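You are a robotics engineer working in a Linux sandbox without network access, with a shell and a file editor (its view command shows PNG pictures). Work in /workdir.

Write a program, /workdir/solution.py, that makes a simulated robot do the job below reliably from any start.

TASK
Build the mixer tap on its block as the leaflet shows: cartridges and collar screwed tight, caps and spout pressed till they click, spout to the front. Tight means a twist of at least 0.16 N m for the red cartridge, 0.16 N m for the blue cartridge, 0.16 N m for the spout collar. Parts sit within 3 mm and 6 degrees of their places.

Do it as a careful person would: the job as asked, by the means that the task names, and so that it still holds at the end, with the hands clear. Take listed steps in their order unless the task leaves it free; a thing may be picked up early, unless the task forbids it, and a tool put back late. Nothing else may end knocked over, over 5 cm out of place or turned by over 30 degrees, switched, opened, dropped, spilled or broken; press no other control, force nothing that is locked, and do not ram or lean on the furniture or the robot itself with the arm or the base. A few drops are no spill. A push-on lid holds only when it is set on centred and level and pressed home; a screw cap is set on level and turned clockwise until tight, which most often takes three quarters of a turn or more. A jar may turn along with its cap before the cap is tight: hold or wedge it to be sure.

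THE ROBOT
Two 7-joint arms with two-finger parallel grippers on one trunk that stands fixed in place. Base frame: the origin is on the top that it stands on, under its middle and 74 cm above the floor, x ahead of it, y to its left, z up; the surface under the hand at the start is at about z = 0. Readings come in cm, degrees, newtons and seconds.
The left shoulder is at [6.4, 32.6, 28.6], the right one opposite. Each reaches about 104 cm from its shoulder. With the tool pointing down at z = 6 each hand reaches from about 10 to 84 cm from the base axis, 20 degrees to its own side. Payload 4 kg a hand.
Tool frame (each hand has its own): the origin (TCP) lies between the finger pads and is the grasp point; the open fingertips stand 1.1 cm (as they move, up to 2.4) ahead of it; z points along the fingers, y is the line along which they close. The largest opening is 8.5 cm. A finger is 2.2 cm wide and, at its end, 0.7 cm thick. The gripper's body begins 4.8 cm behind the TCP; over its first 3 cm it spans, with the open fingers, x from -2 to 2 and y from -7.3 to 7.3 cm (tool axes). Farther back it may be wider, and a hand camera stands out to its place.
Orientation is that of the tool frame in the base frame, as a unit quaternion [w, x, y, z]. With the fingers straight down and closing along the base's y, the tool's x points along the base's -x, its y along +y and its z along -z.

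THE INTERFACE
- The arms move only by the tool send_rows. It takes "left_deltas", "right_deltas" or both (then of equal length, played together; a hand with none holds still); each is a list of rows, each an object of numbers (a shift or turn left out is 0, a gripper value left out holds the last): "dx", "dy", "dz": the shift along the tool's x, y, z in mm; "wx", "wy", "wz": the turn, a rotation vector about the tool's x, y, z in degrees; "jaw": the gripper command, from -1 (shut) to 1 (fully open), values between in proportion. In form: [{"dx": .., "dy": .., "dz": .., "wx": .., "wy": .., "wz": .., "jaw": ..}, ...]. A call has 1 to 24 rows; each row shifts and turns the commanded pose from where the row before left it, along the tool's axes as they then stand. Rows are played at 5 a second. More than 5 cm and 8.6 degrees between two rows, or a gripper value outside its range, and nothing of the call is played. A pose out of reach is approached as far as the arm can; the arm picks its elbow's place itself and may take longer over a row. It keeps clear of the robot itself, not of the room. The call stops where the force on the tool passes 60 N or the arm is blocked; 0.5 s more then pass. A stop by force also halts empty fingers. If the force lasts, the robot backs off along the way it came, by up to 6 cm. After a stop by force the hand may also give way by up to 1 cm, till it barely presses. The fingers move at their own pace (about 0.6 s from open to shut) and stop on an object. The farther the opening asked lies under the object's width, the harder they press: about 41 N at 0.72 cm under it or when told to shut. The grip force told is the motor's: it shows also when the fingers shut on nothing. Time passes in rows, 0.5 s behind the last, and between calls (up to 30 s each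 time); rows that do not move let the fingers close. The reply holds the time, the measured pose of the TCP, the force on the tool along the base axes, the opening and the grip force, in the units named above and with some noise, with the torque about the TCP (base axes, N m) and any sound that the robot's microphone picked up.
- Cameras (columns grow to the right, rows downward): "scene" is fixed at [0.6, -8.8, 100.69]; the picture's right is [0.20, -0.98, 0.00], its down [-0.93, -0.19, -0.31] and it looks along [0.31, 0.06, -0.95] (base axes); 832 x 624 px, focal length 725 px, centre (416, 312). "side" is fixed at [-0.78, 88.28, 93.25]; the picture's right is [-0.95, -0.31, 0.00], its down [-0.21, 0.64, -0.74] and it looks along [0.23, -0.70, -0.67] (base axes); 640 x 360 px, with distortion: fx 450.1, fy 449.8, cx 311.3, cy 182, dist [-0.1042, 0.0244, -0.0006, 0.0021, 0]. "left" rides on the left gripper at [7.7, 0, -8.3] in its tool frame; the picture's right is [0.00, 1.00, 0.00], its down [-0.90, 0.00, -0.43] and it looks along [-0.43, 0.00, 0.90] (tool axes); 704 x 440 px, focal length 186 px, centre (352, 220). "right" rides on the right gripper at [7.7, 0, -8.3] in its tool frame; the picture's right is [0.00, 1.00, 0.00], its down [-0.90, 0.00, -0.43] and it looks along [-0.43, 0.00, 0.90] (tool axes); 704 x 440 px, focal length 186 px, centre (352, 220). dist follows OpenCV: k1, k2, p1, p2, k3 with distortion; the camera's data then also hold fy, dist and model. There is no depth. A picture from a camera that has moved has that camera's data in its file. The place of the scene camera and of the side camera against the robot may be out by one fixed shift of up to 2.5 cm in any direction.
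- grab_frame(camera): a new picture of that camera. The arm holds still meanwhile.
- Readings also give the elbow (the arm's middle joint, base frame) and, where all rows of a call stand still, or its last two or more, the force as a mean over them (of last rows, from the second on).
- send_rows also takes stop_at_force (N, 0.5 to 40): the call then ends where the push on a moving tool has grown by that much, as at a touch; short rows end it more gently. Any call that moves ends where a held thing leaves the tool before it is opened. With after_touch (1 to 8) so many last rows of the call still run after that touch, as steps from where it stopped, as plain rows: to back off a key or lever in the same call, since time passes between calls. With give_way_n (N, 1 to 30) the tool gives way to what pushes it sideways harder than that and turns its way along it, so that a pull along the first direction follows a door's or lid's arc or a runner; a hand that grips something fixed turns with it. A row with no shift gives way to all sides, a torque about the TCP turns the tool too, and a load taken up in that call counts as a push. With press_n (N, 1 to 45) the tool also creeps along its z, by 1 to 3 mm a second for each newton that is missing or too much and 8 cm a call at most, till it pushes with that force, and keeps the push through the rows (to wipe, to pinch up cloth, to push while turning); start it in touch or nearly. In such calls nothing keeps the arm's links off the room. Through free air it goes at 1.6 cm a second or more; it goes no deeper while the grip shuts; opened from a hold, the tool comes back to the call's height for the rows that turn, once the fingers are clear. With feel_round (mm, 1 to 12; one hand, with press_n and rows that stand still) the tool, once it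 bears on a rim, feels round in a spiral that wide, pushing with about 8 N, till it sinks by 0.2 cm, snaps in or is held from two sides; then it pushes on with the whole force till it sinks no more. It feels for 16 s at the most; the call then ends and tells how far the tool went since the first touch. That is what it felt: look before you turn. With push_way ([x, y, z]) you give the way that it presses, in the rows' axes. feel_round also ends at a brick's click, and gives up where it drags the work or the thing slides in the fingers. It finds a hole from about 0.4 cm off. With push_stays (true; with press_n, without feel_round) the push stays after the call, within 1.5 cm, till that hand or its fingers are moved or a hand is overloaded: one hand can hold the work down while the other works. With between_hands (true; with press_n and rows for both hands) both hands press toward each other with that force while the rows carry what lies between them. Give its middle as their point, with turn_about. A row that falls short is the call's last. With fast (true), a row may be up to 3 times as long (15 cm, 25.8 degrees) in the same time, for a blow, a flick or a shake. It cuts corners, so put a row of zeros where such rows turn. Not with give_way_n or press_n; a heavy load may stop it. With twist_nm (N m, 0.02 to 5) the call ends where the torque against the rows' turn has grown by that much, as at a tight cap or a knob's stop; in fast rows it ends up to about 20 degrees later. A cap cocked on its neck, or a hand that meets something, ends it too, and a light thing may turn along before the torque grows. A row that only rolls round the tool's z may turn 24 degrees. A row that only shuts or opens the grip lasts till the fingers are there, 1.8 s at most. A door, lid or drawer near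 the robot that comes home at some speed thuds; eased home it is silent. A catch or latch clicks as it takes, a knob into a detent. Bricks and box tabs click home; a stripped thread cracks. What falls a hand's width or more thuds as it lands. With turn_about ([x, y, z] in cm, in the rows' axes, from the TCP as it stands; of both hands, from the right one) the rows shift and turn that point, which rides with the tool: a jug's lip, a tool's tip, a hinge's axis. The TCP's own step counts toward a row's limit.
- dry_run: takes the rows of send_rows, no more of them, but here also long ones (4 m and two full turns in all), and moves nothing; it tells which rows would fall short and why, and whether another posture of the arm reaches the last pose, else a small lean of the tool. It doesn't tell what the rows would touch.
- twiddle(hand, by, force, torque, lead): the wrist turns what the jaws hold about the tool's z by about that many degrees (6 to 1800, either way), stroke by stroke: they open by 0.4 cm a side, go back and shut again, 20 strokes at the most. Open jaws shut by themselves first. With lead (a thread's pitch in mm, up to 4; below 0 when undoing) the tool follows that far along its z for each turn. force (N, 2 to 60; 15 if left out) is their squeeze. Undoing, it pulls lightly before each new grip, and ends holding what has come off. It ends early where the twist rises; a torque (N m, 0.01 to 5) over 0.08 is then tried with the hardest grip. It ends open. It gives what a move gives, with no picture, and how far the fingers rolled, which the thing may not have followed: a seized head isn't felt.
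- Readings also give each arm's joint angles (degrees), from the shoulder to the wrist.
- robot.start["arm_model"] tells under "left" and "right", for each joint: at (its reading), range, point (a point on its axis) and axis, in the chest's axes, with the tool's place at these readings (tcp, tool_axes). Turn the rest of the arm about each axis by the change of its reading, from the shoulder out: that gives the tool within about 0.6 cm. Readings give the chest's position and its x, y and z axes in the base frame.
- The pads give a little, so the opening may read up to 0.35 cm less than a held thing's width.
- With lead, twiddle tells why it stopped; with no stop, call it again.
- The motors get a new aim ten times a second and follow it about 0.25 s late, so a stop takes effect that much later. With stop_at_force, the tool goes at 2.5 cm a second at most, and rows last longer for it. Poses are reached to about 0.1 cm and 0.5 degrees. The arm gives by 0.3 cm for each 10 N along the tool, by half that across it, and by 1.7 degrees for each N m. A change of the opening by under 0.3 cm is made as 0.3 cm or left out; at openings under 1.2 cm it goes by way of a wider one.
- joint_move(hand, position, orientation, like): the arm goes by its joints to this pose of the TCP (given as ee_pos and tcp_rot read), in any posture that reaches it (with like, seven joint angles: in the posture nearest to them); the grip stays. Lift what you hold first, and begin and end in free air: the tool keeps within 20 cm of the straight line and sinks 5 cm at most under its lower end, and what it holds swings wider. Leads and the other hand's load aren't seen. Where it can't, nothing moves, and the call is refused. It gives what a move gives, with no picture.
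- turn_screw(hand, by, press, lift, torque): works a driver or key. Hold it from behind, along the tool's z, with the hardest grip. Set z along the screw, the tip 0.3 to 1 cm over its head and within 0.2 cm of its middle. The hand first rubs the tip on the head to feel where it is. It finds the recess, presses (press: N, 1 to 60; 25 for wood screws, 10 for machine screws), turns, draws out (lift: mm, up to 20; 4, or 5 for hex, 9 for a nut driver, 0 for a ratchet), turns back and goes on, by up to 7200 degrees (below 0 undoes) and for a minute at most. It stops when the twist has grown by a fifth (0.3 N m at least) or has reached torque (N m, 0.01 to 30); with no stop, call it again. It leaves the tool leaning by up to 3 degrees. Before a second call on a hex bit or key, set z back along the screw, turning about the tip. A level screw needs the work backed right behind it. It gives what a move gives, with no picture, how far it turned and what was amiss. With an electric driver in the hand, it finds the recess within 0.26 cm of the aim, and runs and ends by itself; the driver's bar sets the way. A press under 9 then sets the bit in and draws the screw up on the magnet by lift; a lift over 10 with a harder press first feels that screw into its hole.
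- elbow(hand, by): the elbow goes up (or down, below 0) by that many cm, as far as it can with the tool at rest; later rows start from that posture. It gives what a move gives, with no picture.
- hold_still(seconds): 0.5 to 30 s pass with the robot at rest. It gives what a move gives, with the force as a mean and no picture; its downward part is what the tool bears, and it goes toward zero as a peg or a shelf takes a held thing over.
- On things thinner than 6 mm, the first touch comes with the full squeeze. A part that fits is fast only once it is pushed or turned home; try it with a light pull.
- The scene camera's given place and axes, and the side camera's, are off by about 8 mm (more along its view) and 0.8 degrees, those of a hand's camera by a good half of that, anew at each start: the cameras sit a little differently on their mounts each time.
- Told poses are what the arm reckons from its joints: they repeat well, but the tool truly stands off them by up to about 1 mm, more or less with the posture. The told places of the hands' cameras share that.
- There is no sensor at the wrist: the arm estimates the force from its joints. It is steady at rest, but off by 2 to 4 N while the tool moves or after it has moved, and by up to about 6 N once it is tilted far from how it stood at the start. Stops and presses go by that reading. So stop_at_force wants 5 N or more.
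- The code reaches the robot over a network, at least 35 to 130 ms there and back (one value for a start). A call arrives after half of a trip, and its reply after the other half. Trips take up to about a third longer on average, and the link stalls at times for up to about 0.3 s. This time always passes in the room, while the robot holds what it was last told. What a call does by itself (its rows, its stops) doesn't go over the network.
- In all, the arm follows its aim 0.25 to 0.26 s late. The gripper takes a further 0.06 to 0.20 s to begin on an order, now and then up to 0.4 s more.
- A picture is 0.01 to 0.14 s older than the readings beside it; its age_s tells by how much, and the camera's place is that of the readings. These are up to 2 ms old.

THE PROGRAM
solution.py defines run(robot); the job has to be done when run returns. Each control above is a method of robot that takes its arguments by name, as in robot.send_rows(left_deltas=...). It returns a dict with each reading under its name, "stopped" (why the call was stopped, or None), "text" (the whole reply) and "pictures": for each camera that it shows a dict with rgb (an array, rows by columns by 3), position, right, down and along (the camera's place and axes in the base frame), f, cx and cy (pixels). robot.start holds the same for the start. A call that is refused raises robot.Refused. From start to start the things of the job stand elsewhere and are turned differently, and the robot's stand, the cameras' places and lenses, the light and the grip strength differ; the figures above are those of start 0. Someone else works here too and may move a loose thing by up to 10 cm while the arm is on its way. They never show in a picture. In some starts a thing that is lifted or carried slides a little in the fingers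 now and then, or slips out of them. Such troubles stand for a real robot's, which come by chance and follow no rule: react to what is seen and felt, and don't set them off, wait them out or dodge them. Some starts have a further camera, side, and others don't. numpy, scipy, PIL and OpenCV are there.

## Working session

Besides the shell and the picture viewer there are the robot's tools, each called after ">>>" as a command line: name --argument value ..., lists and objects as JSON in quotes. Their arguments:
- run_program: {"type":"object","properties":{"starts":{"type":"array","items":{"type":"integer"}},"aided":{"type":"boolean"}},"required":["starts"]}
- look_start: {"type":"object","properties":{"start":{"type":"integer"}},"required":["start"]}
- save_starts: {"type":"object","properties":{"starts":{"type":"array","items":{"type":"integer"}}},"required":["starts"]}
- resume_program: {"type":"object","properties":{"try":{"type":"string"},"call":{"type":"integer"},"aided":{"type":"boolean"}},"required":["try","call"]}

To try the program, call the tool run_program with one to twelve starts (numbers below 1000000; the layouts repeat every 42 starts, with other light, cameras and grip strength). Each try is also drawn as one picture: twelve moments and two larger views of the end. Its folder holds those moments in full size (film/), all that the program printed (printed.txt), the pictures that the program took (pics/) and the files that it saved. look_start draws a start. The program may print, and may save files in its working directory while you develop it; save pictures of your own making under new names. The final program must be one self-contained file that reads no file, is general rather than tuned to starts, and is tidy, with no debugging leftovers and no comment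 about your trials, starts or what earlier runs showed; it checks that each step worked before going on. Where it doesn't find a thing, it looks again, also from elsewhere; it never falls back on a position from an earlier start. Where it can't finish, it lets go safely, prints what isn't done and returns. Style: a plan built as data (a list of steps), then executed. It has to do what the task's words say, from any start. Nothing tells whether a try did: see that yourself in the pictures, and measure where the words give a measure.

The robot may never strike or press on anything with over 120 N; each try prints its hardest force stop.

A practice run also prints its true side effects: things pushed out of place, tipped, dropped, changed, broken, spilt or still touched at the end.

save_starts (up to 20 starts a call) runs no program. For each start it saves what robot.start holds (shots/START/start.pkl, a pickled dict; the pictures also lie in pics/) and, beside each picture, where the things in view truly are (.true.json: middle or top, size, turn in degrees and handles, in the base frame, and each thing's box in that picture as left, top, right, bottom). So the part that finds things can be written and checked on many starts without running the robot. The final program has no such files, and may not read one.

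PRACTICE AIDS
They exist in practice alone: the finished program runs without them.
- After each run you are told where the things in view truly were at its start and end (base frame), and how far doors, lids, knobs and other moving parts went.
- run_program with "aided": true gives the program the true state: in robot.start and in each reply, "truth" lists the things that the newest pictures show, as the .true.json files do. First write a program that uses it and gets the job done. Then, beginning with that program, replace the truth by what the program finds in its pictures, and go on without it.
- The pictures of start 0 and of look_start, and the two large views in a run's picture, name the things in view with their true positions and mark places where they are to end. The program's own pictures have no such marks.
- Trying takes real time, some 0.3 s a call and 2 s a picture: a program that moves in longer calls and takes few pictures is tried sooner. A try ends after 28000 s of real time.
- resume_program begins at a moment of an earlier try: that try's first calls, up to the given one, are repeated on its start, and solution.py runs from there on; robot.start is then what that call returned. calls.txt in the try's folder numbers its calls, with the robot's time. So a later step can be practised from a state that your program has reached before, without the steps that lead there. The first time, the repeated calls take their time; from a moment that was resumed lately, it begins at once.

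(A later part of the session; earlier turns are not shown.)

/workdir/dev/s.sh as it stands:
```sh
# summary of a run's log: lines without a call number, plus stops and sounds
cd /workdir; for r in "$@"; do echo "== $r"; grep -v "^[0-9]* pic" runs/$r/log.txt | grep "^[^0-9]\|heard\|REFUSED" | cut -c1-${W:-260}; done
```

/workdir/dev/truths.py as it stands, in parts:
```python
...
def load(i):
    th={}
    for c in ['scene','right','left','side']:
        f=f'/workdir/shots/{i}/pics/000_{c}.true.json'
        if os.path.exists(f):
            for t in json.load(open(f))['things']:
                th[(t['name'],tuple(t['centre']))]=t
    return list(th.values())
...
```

```bash
cd /workdir && cat src/i_handle.py src/d_parts.py; cat dev/exp.py dev/spy.py
```

```text
# ----------------------------------------------------------------------------------------------
# Taking parts up and setting them down
# ----------------------------------------------------------------------------------------------

def take(bench, part, grip):
    arm, kind = grip.arm, part.kind
    bench.grips_tried.append(grip.tool)
    bench.go(arm, grip.tool.shifted(grip.way))
    arm.jaws(grip.opening)
    shift, clear = sighted(kind, part.pose, arm.look(), near(backdrop(bench, but=part), part.middle, 12))
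    shift = shift * (kind is not SPOUT)
    if clear < 0.12 or norm(shift) > 0.4:
        raise Trouble(f"the {kind.name} is not where it was seen")
    grip.tool, part.pose = grip.tool.shifted(0.5 * shift), part.pose.shifted(0.5 * shift)
    if arm.feel(grip.tool, 0.35) and norm(arm.pose.p - grip.tool.p) > 0.15:
        raise Trouble(f"the fingers met something beside the {kind.name}")
    arm.shut_on(kind)
    if not arm.gripping or abs(arm.opening - kind.width) > 0.4:
        arm.jaws(grip.opening)
        raise Trouble(f"the fingers did not shut on the {kind.name}")
    arm.load, part.held = part, True
    arm.hold = grip.hold.shifted(arm.pose.inverse()(grip.tool.p) * [1, 0, 1])
    unhindered(arm.nudge(max(kind.headroom, 4.5) * unit(grip.way), 1.0))
    if not arm.gripping:
        raise Trouble(f"the {kind.name} has slipped")


def sighted(kind, pose, view, screens):
    """By how much a view shows a part shifted on the level, and how clearly it shows it there."""
    shifts = grid(0.9, 0.07)
    scores = scan(kind.pieces, [view], pose.p[None], pose.R[None], shifts, screens, 0.15)[0]
    shift = shifts[(scores * np.where(norm(shifts) < 0.25, 1.4, 1)).argmax()]
    found = refine(kind.pieces, pose.shifted(shift), [view], (0.2, 0.2, 0, 0, 0, 0), screens, (1.5, 1, 1))
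    return found.p - pose.p, agreement(kind.pieces, found, [view], screens)


def foot(arm):
    return (arm.pose @ arm.hold).p[2]


def lower_to(arm, z, slack):
    """Lowers the part till its foot is within the slack of this height; feels for the way where it is held up."""
    arm.feel_down(foot(arm) - z, 0.25)
    for width in (3, 6):
        if foot(arm) > z + slack:
            arm.press(8, 2, feel_round=width)
            arm.feel_down(foot(arm) - z)
    if foot(arm) > z + slack:
        raise Trouble(f"the {arm.load.kind.name} does not go into its place")


def let_go(arm, pose, fitted=False):
    """Opens the fingers a little and draws them up and off the part, which ends in this pose."""
    part = arm.load
    arm.jaws(max(part.kind.width + 0.8, arm.opening))
    arm.load, part.held, part.pose, part.fitted = None, False, pose, fitted
    arm.rise(part.kind.headroom + 0.3)
    arm.jaws(NARROW)


def spare_places(bench, part, takers):
    """Free places, other than the part's own, from which one of these arms can take it straight from above; the best first."""
    station = middle_of(bench.mats)
    half = norm(bench.mats[0].p - station.p) + MAT.half[1]
    places = station([[x, y, 0] for x in np.arange(-24, 14, 2.0) for y in np.arange(-half, half, 2.0)])
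    solids = [solid for solid in bench.solids(but=part) if not is_ground(solid)]
    room = np.min([solid.distance(places + 1.5 * UP) for solid in solids] + [norm(places - blot) - 2 for blot in bench.blots]
                  + [norm(places - part.middle)], axis=0)
    leeway = np.min([solid.distance(places + 14 * UP) for solid in solids if solid.corners()[:, 2].max() > 13], axis=0)
    edge = np.min([np.abs(replace(slab, low=-50, high=50).distance(places)) for slab in bench.surfaces[:2]], axis=0)
    reach = np.min([np.abs(norm((places - arm.shoulder)[:, :2]) - 45) for arm in takers], axis=0)
    order = np.argsort(reach / 8 - np.minimum(room, 8) - np.minimum(leeway, 16) / 2)
    return [at_height(places[k], bench.floor(places[k])) for k in order if room[k] > 5 and edge[k] > 3.2 and reach[k] < 19]


def landing(bench, arm, part, hold, places, standing):
    """The pose of the tool in which a part so held is set down to stand or to lie at one of the places, or None."""
    kind, solids = part.kind, bench.solids(arm, but=part)
    upright = np.degrees(np.arctan2(hold.axis[0], -hold.axis[2]))
    balls = hand_balls(kind.width + 0.8)
    for lean in range(0, kind.lean + 1, 10) if standing else (90,):
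        pitch = upright - (np.clip(upright, -lean, lean) if standing else np.copysign(lean, upright))
        turns = [tool_axes(yaw, pitch) for yaw in range(0, 360, 20)]
        rise = underside(kind, turns[0] @ hold.R) + 0.05
        tools = [Pose(rise * UP - R @ hold(kind.height / 2 * UP), R) for R in turns]
        if (carried(balls, tools[0]) @ [0, 0, 1, -1]).min() < 0.1 or abs(pitch) > 72:
            continue
        for place in places[:60:3]:
            room = np.min([hand_gaps(tools, balls, [solid for solid in near(solids, place, 40) if not is_ground(solid)], place + z * UP) for z in (0, 4, 9)], axis=0)
            for k in np.argsort(-np.minimum(room, 4), kind="stable"):
                tool = tools[k].shifted(place)
                if room[k] > 1.5 and can_leave(bench, arm, tool, solids) and hand_gaps([tool], balls, solids)[0] > 0.05:
                    return tool


def set_down(bench, arm, takers):
    """Stands the part in the hand on a spare place, or else lays it there. The spout goes back into its holder."""
    part, places = arm.load, spare_places(bench, arm.load, takers)
    if part.kind is SPOUT:
        bench.go(arm, part.pose.shifted((HOLDER.high + 2.5) * UP) @ arm.hold.inverse())
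        lower_to(arm, part.pose.p[2], 1.5)
        return let_go(arm, part.pose)
    tool = landing(bench, arm, part, arm.hold, places, True) or landing(bench, arm, part, arm.hold, places, False)
    if tool is None:
        raise NoWay(f"there is no place for the {part.kind.name}")
    bench.go(arm, tool.shifted((part.kind.headroom - 1) * UP))
    arm.feel(tool.shifted(-0.05 * UP), 0.3)
    pose = tool @ arm.hold
    middle = pose(part.kind.height / 2 * UP)
    part.merit = max(part.merit, 2 * SURE)
    let_go(arm, Pose(at_height(middle, bench.floor(middle)), swing(pose.axis, UP) @ pose.R) if pose.axis[2] > 0.5 else pose)


def best_grip(bench, part, pitches, for_fitting, suits):
    """A grip by the nearest arm that has a good one."""
    grips = []
    for arm in bench.by_distance(part.middle):
        grips += filter(None, [choose_grip(bench, arm, part, pitches, for_fitting, lambda hold: suits(arm, hold))])
        if grips and grips[-1].cost < 1.8:
            break
    return min(grips, key=lambda grip: grip.cost, default=None)


def rearrange(bench, part, takers):
    """Moves a part that lies or stands badly to a spare place, upright if it can; else moves a neighbour away."""
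    places = spare_places(bench, part, takers)
    for each in sorted(bench.loose, key=lambda other: norm(other.middle - part.middle))[:4]:
        pitches = [pitch for pitch in range(-170, 181, 10) if abs(abs(pitch) - each.tilt) < 46]
        for standing in (True, False)[:0 if each.kind is SPOUT else 1 if each.tilt < 60 else 2]:
            grip = best_grip(bench, each, pitches, False, lambda arm, hold: landing(bench, arm, each, hold, places, standing))
            if grip:
                take(bench, each, grip)
                return set_down(bench, grip.arm, takers)
    raise Trouble(f"there is no way to take the {part.kind.name}")


def straight_hold(kind):
    _, tool = min(ways_to_hold(kind, (0,), True), key=lambda way: way[0])
    return (level((0, 0), kind.spins[0]) @ tool).inverse()


def fetch(bench, step):
    """Returns the arm that has taken the step's part so that it can fit it."""
    takers = [arm for arm in bench.working if seats(bench, arm, step, straight_hold(step.kind))] or bench.working
    for _ in range(6):
        part = locate(bench, step.kind)
        grip = part.tilt < 3 and best_grip(bench, part, step.pitches, True, lambda arm, hold: seats(bench, arm, step, hold))
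        if grip:
            take(bench, part, grip)
            return grip.arm
        rearrange(bench, part, takers)
    raise Trouble(f"the {step.part} can't be taken as it has to be")


def retake(bench, arm, step, z):
    """Takes a part up again that has fallen onto its socket."""
    hold = straight_hold(step.kind)
    for spin in seats(bench, arm, step, hold)[:1]:
        part = Part(step.kind, step.place(arm, spin, z))
        try:
            take(bench, part, Grip(arm, part.pose @ hold.inverse(), hold, step.kind.width + 1.3, step.kind.headroom * UP, 0))
        finally:
            bench.parts += [part] if part.held else []
    return arm.load is not None


# ----------------------------------------------------------------------------------------------
# The parts. Each shape stands on the origin of its frame.
# ----------------------------------------------------------------------------------------------

ANY = tuple(range(0, 360, 10))


@dataclass(eq=False)
class Kind:
    name: str
    count: int
    pieces: list
    paint: str            # the colour of its first piece
    height: float
    width: float          # the opening with which the fingers hold it
    band: tuple           # the heights between which they hold it
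    reversible: bool = False
    spins: tuple = ANY
    contrast: float = 1.0

    @property
    def round(self):
        return len(self.spins) > 4

    @property
    def squeeze(self):
        """By how much the opening asked lies under its width."""
        return 0.22 * self.width if "seal" in self.name else 0.8

    @property
    def headroom(self):
        """How far the fingers rise from their hold to be clear of it."""
        return max(3.5, self.height - self.band[0] + 1.8)

    @property
    def lean(self):
        """From how far off upright it falls back onto its foot."""
        return 0 if self.height > 2 else 30 if self.reversible and self.round else 10

    @property
    def radius(self):
        return max(norm(piece.frame(piece.high * UP)[:2]) + piece.radius * abs(piece.frame.axis[2]) for piece in self.pieces)


def spout_pieces(stem=11.0, bend=5.17, radius=0.92):
    arch = [[bend - bend * np.cos(a), 0, stem + bend * np.sin(a)] for a in np.linspace(0, np.pi, 11)]
    return [Tube(radius, 3.0, stem, 0, ""), Tube(radius, 0, 3.0, 0, ""), *(rod(a, b, radius) for a, b in zip(arch, arch[1:])),
            Tube(radius, 9.55, stem, 0, "", offset(2 * bend)), Tube(1.08, 8.0, 9.55, 0, "low high", offset(2 * bend))]


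def handle_pieces():
    ways = [heading(a) for a in range(0, 360, 90)]
    return [Tube(1.1, 0, 1.8, 0.4), *(rod(1.1 * way + 0.9 * UP, 2.25 * way + 0.9 * UP, 0.32, "", 0.6) for way in ways),
            *(rod(2.25 * way + 0.9 * UP, 2.72 * way + 0.9 * UP, 0.49, "low high", 0.4) for way in ways)]


FILTER = [Tube(0.94, 0.89, 1.18), Tube(0.94, 0.02, 0.31), Tube(0.85, 0.31, 0.89, 0, "")]
CARTRIDGE = [Tube(1.23, 2.33, 2.86), Tube(0.93, 0, 0.95), Tube(1.51, 0.95, 2.33), Tube(0.36, 2.86, 5.87)]
SHROUD = [Tube(1.8, 5.15, 5.42, 0, "high"), Tube(0.46, 5.58, 5.6, 0, "high"), Tube(2.03, 0.3, 5.15, 0, "", shows=0.45),
          Tube(2.2, 0, 0.3, 1.8, "low", shows=0.55)]
CAP = [Tube(1.03, 0.6, 1.02, 0, "high"), Tube(1.02, 0, 0.6, 0.4, "low")]
COLLAR = [Tube(2.1, 1.4, 1.9, 1.0, "high"), Tube(2.1, 0, 1.4, 1.65, "low", shows=0.5)]
KINDS = {kind.name: kind for kind in (
    Kind("inlet filter", 2, FILTER, "light", 1.2, 1.9, (0.45, 1.2), True, contrast=0.88),
    Kind("valve seal", 2, [Tube(0.94, 0, 0.99, 0.38)], "black", 1.0, 1.9, (0.35, 1.0), True),
    Kind("red cartridge", 1, CARTRIDGE, "red", 5.9, 3.05, (1.1, 2.3)),
    Kind("blue cartridge", 1, CARTRIDGE, "blue", 5.9, 3.05, (1.1, 2.3)),
    Kind("chrome shroud", 2, SHROUD, "grey", 5.6, 4.1, (2.6, 5.1), contrast=0.75),
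    Kind("cross handle", 2, handle_pieces(), "grey", 1.8, 3.35, (0.25, 1.4), True, (45, 135, 225, 315), 0.72),
    Kind("red index cap", 1, CAP, "red", 1.3, 2.1, (0.3, 1.1)),
    Kind("blue index cap", 1, CAP, "blue", 1.3, 2.1, (0.3, 1.1)),
    Kind("spout seal", 1, [Tube(1.2, 0, 0.99, 0.54)], "orange", 1.0, 2.4, (0.35, 1.0), True),
    Kind("spout bush", 1, [Tube(1.21, 0, 1.59, 0.9)], "light", 1.6, 2.4, (0.7, 1.6), True),
    Kind("spout collar", 1, COLLAR, "grey", 1.9, 4.1, (0.8, 1.9)),
)}
SPOUT = KINDS["spout"] = Kind("spout", 1, spout_pieces(), "grey", 17.1, 1.85, (10.7, 13.0), False, (0, 180))
HOLDER, HOLDER_PLACE = Tube(1.35, 0.0, 3.0, 0.95), (11.5, -6.0, MAT.high)
CUPS = [Tube(1.4, 0.0, 0.9, 1.02, frame=offset(-3.5, y, MAT.high)) for y in (-5.5, 5.5)]


@dataclass(eq=False)
class Part:
    kind: Kind
    pose: Pose
    merit: float = 0.0
    held: bool = False
    fitted: bool = False

    @property
    def pieces(self):
        return placed(self.kind.pieces, self.pose)

    @property
    def middle(self):
        return self.pose(self.kind.height / 2 * UP)

    @property
    def tilt(self):
        return angle_between(self.pose.axis, UP)

def _run(robot):
    b=Bench(robot); b.find_station()
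    for a in sorted(b.arms,key=lambda arm: middle_of(b.mats).inverse()(arm.shoulder)[0]): b.make_ready(a)
    for a in b.working: b.gauge(a)
    survey(b)
    global check_hold
    ch=check_hold; E=[0]
    def check_hold(arm,view):
        ch(arm,view); arm.hold=arm.hold.shifted(E[0]); E[0]=0*UP
    for k,e in zip((0,1,2,3,12),([.35,0,0],[0.5,.7,0],[.28,0,0],[0.1,-.35,0],[-.3,.1,0])):
        E[0]=np.array(e)
        try: persist(PLAN[k],attempt,b,PLAN[k])
        except Trouble as e: log(e)

# ---- development only: logs against the truth ----
def _truth(): return next((v['truth'] for v in reversed(VIEWS) if v['truth']),None) or []
def _tnear(name,p,r=2.5):
    for v in reversed(VIEWS[-8:]):
        c=[t for t in v['truth'] or [] if (t['name']==name or name=='spout' and 'swan' in t['name']) and norm((np.array(t['centre'])-p)[:2])<r]
        if c: return min(c,key=lambda t:norm(np.array(t['centre'])-p))
def _ts(t): return t and f"{t['centre']} tilt {t['tilt']} yaw {t['yaw']} z {t['foot_top_z']}"
def _wrap(name,before=None,after=None):
    f=globals()[name]
    def g(*a,**k):
        old=TAG[0]; x=before and before(*a,**k); t=time.process_time()
        try: r=f(*a,**k)
        except Trouble as e:
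            if not hasattr(e,'logged'): log('TROUBLE in',name,':',e); e.logged=1
            raise
        finally: TAG[0]=old
        if after: after(r,x,time.process_time()-t,*a,**k)
        return r
    globals()[name]=g
def _tag(s): TAG[0]=s
def _stock(r,x,dt,bench,views,region,*a):
    T={}
    for v in VIEWS[-len(views):]:
        for t in v['truth'] or []:
            if t['name'] in KINDS: T[t['name'],tuple(np.round(np.array(t['centre'])/2))]=t
    P=[p for p in bench.loose if region(p.middle) and p.kind is not SPOUT]; out=[]
    for t in T.values():
        c=[p for p in P if p.kind.name==t['name'] and norm(p.middle-t['centre'])<1.2]
        if c:
            p=c[0]; P.remove(p); e=norm(p.middle-t['centre']); tt=min(t['tilt'],180-t['tilt']) if p.kind.reversible else t['tilt']
            out.append(f"{t['name'].split()[-1][:3]}{'*'*(t['tilt']>3)}{p.merit:.1f}"+(f" OFF(e{e:.2f} tilt {p.tilt:.0f}/{tt})" if e>.22 or abs(p.tilt-tt)>6 else ''))
        elif region(np.array(t['centre'])) and not any(q.fitted and q.kind.name==t['name'] and norm(q.middle-t['centre'])<2 for q in bench.parts): out.append(f"MISS({t['name']} t{t['tilt']})")
    log('stock',VIEWS[-1]['n'],f'{dt:.0f}s',*out,*[f'EXTRA({p.kind.name} {p.merit:.1f} {p.middle.round(0)})' for p in P if T],'blots',len(bench.blots))
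    pickle.dump(dict(mats=[(m.p,m.R) for m in bench.mats],block=(bench.block.p,bench.block.R),mounts={a.side:(a.mount.p,a.mount.R) for a in bench.working},spout=[(p.pose.p,p.pose.R) for p in bench.parts if p.kind is SPOUT][0]),open('info.pkl','wb'))
_wrap('take_stock',None,_stock)
_wrap('survey',lambda b,*a:_tag('survey'),lambda r,x,dt,b,*a:log('SURVEYED spout',b.parts[0].pose.p,round(b.parts[0].merit,2),round(bearing(b.parts[0].pose.R[:,0])-bearing(b.mats[1].R[:,0])),f'{dt:.0f}s'))
_wrap('inspect',lambda b,p:_tag(f'inspect {p[0]:.1f} {p[1]:.1f}'))
_wrap('look_around',lambda b,p:(_tag(f'around {p[0]:.1f} {p[1]:.1f}'),log('LOOK AROUND',p)))
_wrap('view_mats',lambda b,a:(_tag('survey'),a and log('RESURVEY',a)))
_wrap('attempt',lambda b,s:log('STEP',s.part,s.socket,'t',LINK[0].readings['t'],'cpu',round(time.process_time())))
_wrap('take',lambda b,p,g:(_tag('take '+p.kind.name),log('take',p.kind.name,g.arm.side,p.middle,'tilt',round(p.tilt),'tool',round(angle_between(g.tool.axis,-UP)),'hold',g.hold.p,'cost',round(g.cost,1),'| true',_ts(_tnear(p.kind.name,p.middle)))))
_wrap('sighted',None,lambda r,x,dt,k,*a:log('  sighted',r[0][:2],round(r[1],2)))
_wrap('rearrange',lambda b,p,t:log('REARRANGE',p.kind.name))
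_wrap('set_down',lambda b,a,t:log('SET DOWN',a.load.kind.name))
_wrap('line_up',lambda b,a,s:_tag('over '+s.part),lambda r,x,dt,b,a,s:log('  lined up; spins',len(r)))
def _hold0(a,v):
    t=_tnear(a.load.kind.name,(v.tool@a.hold)(a.load.kind.height/2*UP),7)
    return a.hold,t and (v.tool.inverse()(t['centre'])-a.hold(a.load.kind.height/2*UP),t['tilt'])
_wrap('check_hold',lambda a,v:(_hold0(a,v),log('  true in hand',_hold0(a,v)[1]))[0],lambda r,x,dt,a,v:log('  in hand',a.hold.p-x[0].p,'agree',round(agreement(a.load.kind.pieces,v.tool@a.hold,[v]),2)))
_wrap('check_socket',lambda b,a,s,v:a.block.p,lambda r,x,dt,b,a,s,v:(norm(a.block.p-x)>.04 or not r) and log('  socket',r,(a.block.p-x)[:2],round(_last[0],2)))
_wrap('lower_to',None,lambda r,x,dt,a,*k:log('  lowered to',round(foot(a),2),'asked',round(k[0],2)))
_wrap('press_top',None,lambda r,x,dt,*a,**k:log('  pressed top',r))
_wrap('pin_down',lambda b,p,v:_tag(f'pin {p.middle[0]:.1f} {p.middle[1]:.1f}'))
_wrap('locate_spout',lambda b:_tag('spout'),lambda r,x,dt,b:log('spout',r.pose.p,round(r.tilt,1),round(bearing(r.pose.R[:,0])-bearing(b.mats[1].R[:,0]),1),round(r.merit,2)))
_wrap('retake',lambda *a:log('RETAKE'))
_ag,_ps=agreement,paint_score; _last=[0]
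def agreement(*a,**k): _last[0]=_ag(*a,**k); return _last[0]
def paint_score(*a,**k): _last[0]=_ps(*a,**k); return _last[0]
_wrap('lies_in_bore',lambda b,a,s:_tag('bore '+s.part+' '+s.socket),lambda r,x,dt,*a:log('  in bore',r,round(_last[0],2)))
def _after_fit(r,x,dt,b,a,s):
    TAG[0]='after '+s.part; a.look(); log('  FITTED',s.part,_ts(_tnear(s.part,a.block(SOCKETS[s.socket]),7 if s.part=='spout' else 2.5)),'socket',a.block(SOCKETS[s.socket])[:2])
for _f in {s.fit.__name__ for s in PLAN}: _wrap(_f,lambda b,a,s:_tag('fit '+s.part),_after_fit)
for _s in PLAN: _s.fit=globals()[_s.fit.__name__]
for _f in ('fetch','locate','free_hands'): _wrap(_f)
_run=run
def run(robot):
    json.dump(robot.start.get('truth'),open('truth.json','w'))
    try: _run(robot)
    except BaseException:
        import traceback; log('CRASH',traceback.format_exc()); raise
    log('END t',LINK[0].readings['t'],'cpu',round(time.process_time()))
_wrap('coax_in',lambda *a:log('COAX'))
_wrap('pinches',None,lambda r,*a:r and log('  pinched'))
```

```bash
cd /workdir && sed -n 1,60p src/c_station.py; cat src/f_room.py | head -60; python3 - <<'E'
import json
t=json.load(open('runs/031_start9/truth.json'))
for x in t: print({k:v for k,v in x.items() if k not in ('box','boxes','picture')})
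E
```

```text
# ----------------------------------------------------------------------------------------------
# The station: mats, block, leaflet and wall
# ----------------------------------------------------------------------------------------------

MAT = Slab((14.45, 9.45), 0.0, 1.0)
PLATE = Slab((16.0, 6.5), 0.0, 1.6)
SOCKETS = {"red": np.array([-9.0, 0, 7.2]), "spout": np.array([0.0, 0, 6.6]), "blue": np.array([9.0, 0, 7.2])}
RINGS = {name: Tube(1.6, 4.0 - rim[2], 0.0, 1.35 if name == "spout" else 1.1, "high") for name, rim in SOCKETS.items()}
BODY = [PLATE, Slab((11.6, 2.6), 1.6, 4.0), *(replace(RINGS[name], frame=offset(*rim)) for name, rim in SOCKETS.items())]
LABELS = [Slab((1.85, 1.08), 1.6, 1.6, offset(x, -4.6)) for x in (-9, 9)]
MARKS = [PLATE, *BODY[2:], *LABELS]
CELL = 0.5
MAP_X, MAP_Y = np.arange(-15, 100, CELL), np.arange(-95, 95, CELL)
MAP = np.stack(np.broadcast_arrays(MAP_X[:, None], MAP_Y, 0.0), -1)


def level(place, yaw):
    return Pose(at_height(place, 0), turn(UP, yaw))


def from_above(view, z):
    """The picture's log colour laid out on the level plane at height z, and where it is known."""
    uv = view.project(MAP + z * UP)
    return sample(cv2.GaussianBlur(view.tone(), (0, 0), 0.8), uv), sample(view.free, uv) > 0


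def brightening(views, z, spread):
    """The direction in which the plane gets brighter, as strong as the views agree on a sharp step."""
    total = np.zeros((*MAP.shape[:2], 2), np.float32)
    for view in views:
        tone, known = from_above(view, z)
        slope = np.dstack(np.gradient(tone.mean(-1))) * cv2.erode(known.astype(np.uint8), np.ones((3, 3)))[..., None]
        size = norm(slope)[..., None]
        slope = slope * size / (size ** 2 + 0.06 ** 2)
        total += cv2.GaussianBlur(slope, (0, 0), spread * (1 if view.tool else 2) / CELL)
    return total


def rectangle_scores(field, half, yaws):
    """For each yaw and map cell: how well a dark rectangle on a brighter ground fits there."""
    reach = int(norm(half) / CELL) + 2
    scores = []
    for yaw in yaws:
        R = turn(UP, yaw)[:2, :2]
        stencil = np.zeros((2 * reach + 1, 2 * reach + 1, 2), np.float32)
        for k, side in itertools.product((0, 1), (-1, 1)):
            along = np.arange(1 - half[k], half[k] - 1, CELL)
            cells = np.round((np.outer(along, R[:, k]) + side * half[1 - k] * R[:, 1 - k]) / CELL).astype(int) + reach
            np.add.at(stencil, (cells[:, 0], cells[:, 1]), side * R[:, 1 - k] / len(along) / 4)
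        scores.append(sum(cv2.filter2D(field[..., k], -1, stencil[..., k], borderType=cv2.BORDER_CONSTANT) for k in (0, 1)))
    return np.array(scores)


def find_mats(views):
    """The two mats lie parallel, to the left and right of the block."""
    yaws = np.arange(-64, 65, 2)
    best = (0, None)
    for yaw, score in zip(yaws, rectangle_scores(brightening(views, MAT.high, 0.7), MAT.half, yaws)):


# ----------------------------------------------------------------------------------------------
# Keeping clear
# ----------------------------------------------------------------------------------------------

EFFORT = np.array([1, 1, 1, 1, 0, 0, 0.4])      # how much a turn of each joint counts
WRIST = np.array([(0, 0, -10, 4.4), (-4, 0, -11, 2.2), (5.5, 0, -11, 2.4), (8.5, 0, -10, 2.6), *((0, 0, z, 4.6) for z in (-14, -18, -22, -26, -31))])


def hand_balls(opening):
    """Balls (x, y, z, radius) that make up the hand and the wrist, in the tool's frame. All but the fingers'
    balls are a little larger than life."""
    half, tip = opening / 2, tip_reach(opening)
    balls = list(WRIST)
    for side in (-1, 1):
        balls += [(x, side * (half + 0.37), tip - 0.37 - 0.7 * k, 0.37) for x in (-0.73, 0, 0.73) for k in range(4)]
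        for x in (-1, 1):
            balls += [(1.05 * x, side * (half + y), tip - 0.05, 0.05) for y in (0.05, 0.7)]
            balls += [(0.6 * x, side * (half + 0.9), tip - z, 0.6) for z in (1.8, 3.0)]
            balls += [(x, side * (half + 1.2), tip - 4.7, 1.1), (0.5 * x, side * (half + 2.3), tip - 5.6, 1.3)]
        balls += [(0, side * (half / 2 + 3.3), -7, 2.3), (5.6, side * 2.6, -14.5, 2.6)]
    return np.array(balls, float)


def load_balls(pieces):
    return np.array([(*piece.frame(z * UP), piece.radius) for piece in pieces
                     for z in np.linspace(piece.low, piece.high, 2 + int((piece.high - piece.low) / 2))])


def carried(balls, pose):
    return np.column_stack([pose(balls[:, :3]), balls[:, 3]])


def arm_balls(arm, angles, hand):
    elbow, wrist, tool = arm.skeleton(angles)
    limbs = np.vstack([np.linspace(arm.shoulder, elbow, 8)[3:], np.linspace(elbow, wrist, 7)[1:]])
    return np.vstack([carried(hand, tool), np.column_stack([limbs, np.full(len(limbs), 5.5)]), [*elbow, 7.5]])


def arm_pieces(arm, angles):
    elbow, wrist, tool = arm.skeleton(angles)
    return [rod(arm.shoulder, elbow, 6.5), rod(elbow, wrist, 6.5), rod(wrist - 5 * tool.axis, tool(2 * UP), 7.3), rod(tool([5, 0, -11]), tool([11, 0, -11]), 5)]


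def gaps(balls, solids):
    """The gap to each solid, for each set of balls in balls[..., ball, 4]."""
    return np.array([(solid.distance(balls[..., :3]) - balls[..., 3]).min(-1) for solid in solids])


def sweep(arm, start, end, hand):
    """The arm's balls at every few degrees of a move by the joints."""
    return np.array([arm_balls(arm, angles, hand) for angles in np.linspace(start, end, 2 + int(np.abs(end - start).max() / 6))])


def hanging(angles):
    """The same posture, but with the wrist bent so that the tool points down."""
    down = -(turn(Y, angles[1]) @ turn(UP, angles[2]) @ turn(Y, angles[3]))[2]
    return np.array([*angles[:4], bearing(down), angle_between(down, UP), angles[6]])

{'name': 'mixer body', 'centre': [27.3, 4.3, 3.6], 'size': [32.0, 13.0, 7.2], 'yaw': 154.0, 'tilt': 0, 'foot_top_z': [0.0, 7.2]}
{'name': 'inlet filter', 'centre': [31.8, 37.9, 1.6], 'size': [1.9, 1.9, 1.2], 'yaw': 174.0, 'tilt': 0, 'foot_top_z': [1.0, 2.2]}
{'name': 'valve seal', 'centre': [47.6, 21.7, 1.5], 'size': [1.9, 1.9, 1.0], 'yaw': -165.0, 'tilt': 0, 'foot_top_z': [1.0, 2.0]}
{'name': 'chrome shroud', 'centre': [17.7, 36.4, 2.0], 'size': [4.1, 4.1, 5.6], 'yaw': -86.0, 'tilt': 90, 'foot_top_z': [-0.5, 4.5]}
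{'name': 'cross handle', 'centre': [41.1, 25.7, 1.9], 'size': [5.6, 5.6, 1.8], 'yaw': -91.0, 'tilt': 0, 'foot_top_z': [1.0, 2.8]}
{'name': 'inlet filter', 'centre': [51.1, -31.5, 0.6], 'size': [1.9, 1.9, 1.2], 'yaw': 93.0, 'tilt': 0, 'foot_top_z': [0.0, 1.2]}
{'name': 'valve seal', 'centre': [42.1, -27.8, 1.5], 'size': [1.9, 1.9, 1.0], 'yaw': 123.0, 'tilt': 0, 'foot_top_z': [1.0, 2.0]}
{'name': 'chrome shroud', 'centre': [20.7, -39.3, 2.1], 'size': [4.1, 4.1, 5.6], 'yaw': -1.0, 'tilt': 90, 'foot_top_z': [-0.8, 5.0]}
{'name': 'cross handle', 'centre': [23.4, -17.4, 1.9], 'size': [5.6, 5.6, 1.8], 'yaw': -165.0, 'tilt': 0, 'foot_top_z': [1.0, 2.8]}
{'name': 'spout seal', 'centre': [34.2, 19.7, 0.5], 'size': [2.4, 2.4, 1.0], 'yaw': -170.0, 'tilt': 0, 'foot_top_z': [0.0, 1.0]}
{'name': 'spout bush', 'centre': [43.1, 35.9, 1.8], 'size': [2.4, 2.4, 1.6], 'yaw': -6.0, 'tilt': 0, 'foot_top_z': [1.0, 2.6]}
{'name': 'red cartridge', 'centre': [33.1, 25.0, 4.0], 'size': [3.1, 3.1, 5.9], 'yaw': 89.0, 'tilt': 0, 'foot_top_z': [1.0, 6.9]}
{'name': 'red index cap', 'centre': [27.7, 33.8, 1.7], 'size': [2.1, 2.1, 1.3], 'yaw': -106.0, 'tilt': 0, 'foot_top_z': [1.0, 2.3]}
{'name': 'blue cartridge', 'centre': [30.9, -20.3, 4.0], 'size': [3.1, 3.1, 5.9], 'yaw': 86.0, 'tilt': 0, 'foot_top_z': [1.0, 6.9]}
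{'name': 'blue index cap', 'centre': [22.7, -30.8, 1.7], 'size': [2.1, 2.1, 1.3], 'yaw': 86.0, 'tilt': 0, 'foot_top_z': [1.0, 2.3]}
{'name': 'spout collar', 'centre': [47.8, 34.7, 2.0], 'size': [4.2, 4.2, 1.9], 'yaw': 89.0, 'tilt': 0, 'foot_top_z': [1.0, 2.9]}
```

```bash
cd /workdir && cat dev/logger.py; ls runs/031_start9 | head -20; W=200 sh dev/s.sh 025_start35 | head -70
```

```text
import time, json, pickle, os
np.set_printoptions(precision=2,suppress=True,linewidth=200)
_log=open('log.txt','w')
def log(*a): print(*a,file=_log,flush=True)
_call=Link.call; _n=[0]; VIEWS=[]; TAG=['']; LINK=[None]
def _logged(s,control,**k):
    LINK[0]=s; t=time.time()
    try: r=_call(s,control,**k)
    except Trouble as e:
        _n[0]+=1; log(_n[0],'REFUSED',str(e)[:300],{a:np.round(v,2).tolist() for a,v in k.items() if a in('position','orientation','like')},s.readings[k.get('hand','left')+'_joint angles']); raise
    _n[0]+=1
    h=k.get('hand') or k.get('camera') or ('left' if 'left_deltas' in k else 'right')
    if control=='grab_frame':
        p=r['pictures'][h]; d={a:v for a,v in p.items() if a!='rgb'}; d['cam']=h; d['tag']=TAG[0]; d['n']=_n[0]; d['truth']=r.get('truth')
        d['file']=sorted((f for f in os.listdir('pics') if f.endswith(h+'.png')),key=lambda f:int(f.split('_')[0]))[-1]
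        if h in('left','right'):
            L=s.readings; d['tool']=(np.array(L[h+'_ee_pos']),Rotation.from_quat(np.roll(L[h+'_tcp_rot'],-1)).as_matrix()); d['opening']=L[h+'_opening']
        VIEWS.append(d); pickle.dump(VIEWS,open('views.pkl','wb')); log(_n[0],'pic',TAG[0],d['file'])
    elif control=='dry_run': log(_n[0],'dry',r['text'][:200].replace('\n',' | '))
    else:
        extra=[l for l in r['text'].split('\n') if not l.startswith(('t:','left_','right_','chest','stops so far','hardest press','stopped')) and 'allow a turn' not in l]
        o={a:v for a,v in k.items() if a not in('hand','left_deltas','right_deltas','position','orientation','like')}
        log(_n[0],h[0],control[:5],o or '','t',r['t'],r[h+'_ee_pos'],'F',r[h+'_contact_force'],'Tz',r[h+'_torque'][2],'o',r[h+'_opening'],round(r[h+'_grasp_force']),*(['q',np.round(r[h+'_joint angles']).astype(int)] if control=='joint_move' else []),(r['stopped'] or '').replace('; the commanded pose is now the measured one',''),*extra)
    return r
Link.call=_logged
def base_calls(n): _n[0]=n
calls.txt
film
film.png
info.pkl
log.txt
pics
printed.txt
solution.py
truth.json
views.pkl
== 025_start35
stock 61 20s fil1.4 sea1.6 shr*1.3 han*1.3 fil1.3 sea1.3 shr1.9 han1.2 sea*1.8 bus*1.2 car2.3 cap2.2 car2.1 cap1.8 col1.7 blots 0
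SURVEYED spout [ 77.35 -38.9    1.  ] 1.96 -180 24s
STEP inlet filter red t 109.0 cpu 32
stock 67 1s fil1.5 sea1.6 car2.2 blots 1
take inlet filter right [ 22.19 -14.8    1.53] tilt 0 tool 0 hold [0.   0.   2.89] cost 0.1 | true [22.2, -14.8, 1.6] tilt 0 yaw 90.0 z [1.0, 2.2]
  sighted [ 0.01 -0.03] 0.58
  true in hand (array([ 0.03,  0.03, -0.1 ]), 0)
  in hand [-0.08 -0.    0.  ] agree 0.41
  lined up; spins 36
  in bore True 0.5
  FITTED inlet filter [34.0, -42.0, 4.6] tilt 0 yaw 19.0 z [4.0, 5.2] socket [ 34.01 -42.03]
STEP inlet filter blue t 173.6 cpu 35
stock 99 1s fil1.3 han1.2 car2.2 blots 1
take inlet filter right [ 57.41 -35.74   0.53] tilt 0 tool 0 hold [ 0.35 -0.    2.89] cost 0.6 | true [57.4, -35.8, 0.6] tilt 0 yaw -105.0 z [0.0, 1.2]
  sighted [-0.02  0.03] 0.49
  true in hand (array([ 0.02,  0.06, -0.11]), 0)
  in hand [0.01 0.   0.  ] agree 0.46
  lined up; spins 36
  in bore True 0.49
  FITTED inlet filter [38.4, -24.6, 4.6] tilt 0 yaw -75.0 z [4.0, 5.2] socket [ 38.35 -24.57]
STEP valve seal red t 217.4 cpu 37
stock 133 1s sea1.4 car2.2 cap2.1 blots 1
take valve seal right [18.87 -7.68  1.5 ] tilt 0 tool 0 hold [0.   0.   2.79] cost 0.1 | true [18.9, -7.7, 1.5] tilt 0 yaw -76.0 z [1.0, 2.0]
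  sighted [-0.   -0.01] 0.65
  true in hand (array([ 0.01,  0.02, -0.02]), 1)
  in hand [-0.07  0.01 -0.  ] agree 0.43
  lined up; spins 36
  in bore True 0.48
  FITTED valve seal [34.0, -42.1, 5.7] tilt 0 yaw -147.0 z [5.2, 6.2] socket [ 34.   -42.04]
STEP valve seal blue t 255.2 cpu 40
stock 164 1s sea1.4 cap1.7 blots 1
take valve seal right [ 66.88 -56.76   0.5 ] tilt 0 tool 0 hold [-0.35  0.    2.79] cost 0.4 | true [66.9, -56.8, 0.5] tilt 0 yaw 30.0 z [0.0, 1.0]
  sighted [-0.02  0.01] 0.61
  true in hand (array([-0.01, -0.  ,  0.01]), 0)
  in hand [-0.05 -0.    0.  ] agree 0.43
  lined up; spins 36
  in bore True 0.49
  FITTED valve seal [38.4, -24.6, 5.7] tilt 0 yaw 70.0 z [5.2, 6.2] socket [ 38.32 -24.56]
STEP red cartridge red t 306.0 cpu 42
stock 197 2s han*1.1 car2.0 blots 0
take red cartridge right [23.87 -8.79  3.95] tilt 0 tool 0 hold [0.   0.   3.47] cost 0.1 | true [23.9, -8.8, 4.0] tilt 0 yaw 137.0 z [1.0, 6.9]
  sighted [0.   0.02] 0.46
  true in hand (array([-0.01, -0.  , -0.08]), 0)
  in hand [ 0.07 -0.02 -0.  ] agree 0.37
  lined up; spins 16
  lowered to 6.76 asked 6.35
  pressed top True
  FITTED red cartridge [34.0, -42.1, 9.3] tilt 0 yaw 137.0 z [6.3, 12.2] socket [ 34.01 -42.04]
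STEP blue cartridge blue t 471.3 cpu 46
stock 259 1s shr2.0 car2.2 blots 0
take blue cartridge right [ 58.68 -41.82   3.95] tilt 0 tool 0 hold [0.   0.   3.47] cost 0.3 | true [58.7, -41.8, 4.0] tilt 0 yaw 136.0 z [1.0, 6.9]
  sighted [-0.03  0.01] 0.45
  true in hand (array([-0.05, -0.02, -0.  ]), 0)
  in hand [ 0.05  0.01 -0.  ] agree 0.41
  lined up; spins 16
  lowered to 6.77 asked 6.35
  pressed top True
  FITTED blue cartridge [38.3, -24.6, 9.3] tilt 0 yaw -103.0 z [6.3, 12.2] socket [ 38.34 -24.57]
STEP chrome shroud red t 640.5 cpu 49
stock 325 1s shr2.1 cap2.0 blots 0
take chrome shroud right [ 61.69 -46.91   3.8 ] tilt 0 tool 0 hold [0.   0.   4.86] cost 0.1 | true [61.7, -46.9, 3.8] tilt 0 yaw 114.0 z [1.0, 6.6]
  sighted [-0.   -0.04] 0.47
  true in hand (array([ 0.01,  0.07, -0.  ]), 0)
  in hand [ 0.    0.03 -0.  ] agree 0.53
  lined up; spins 36
  lowered to 4.02 asked 3.95
  pressed top True
  FITTED chrome shroud [34.0, -42.1, 6.8] tilt 0 yaw 110.0 z [4.0, 9.6] socket [ 34.01 -42.04]
STEP chrome shroud blue t 697.0 cpu 53
```

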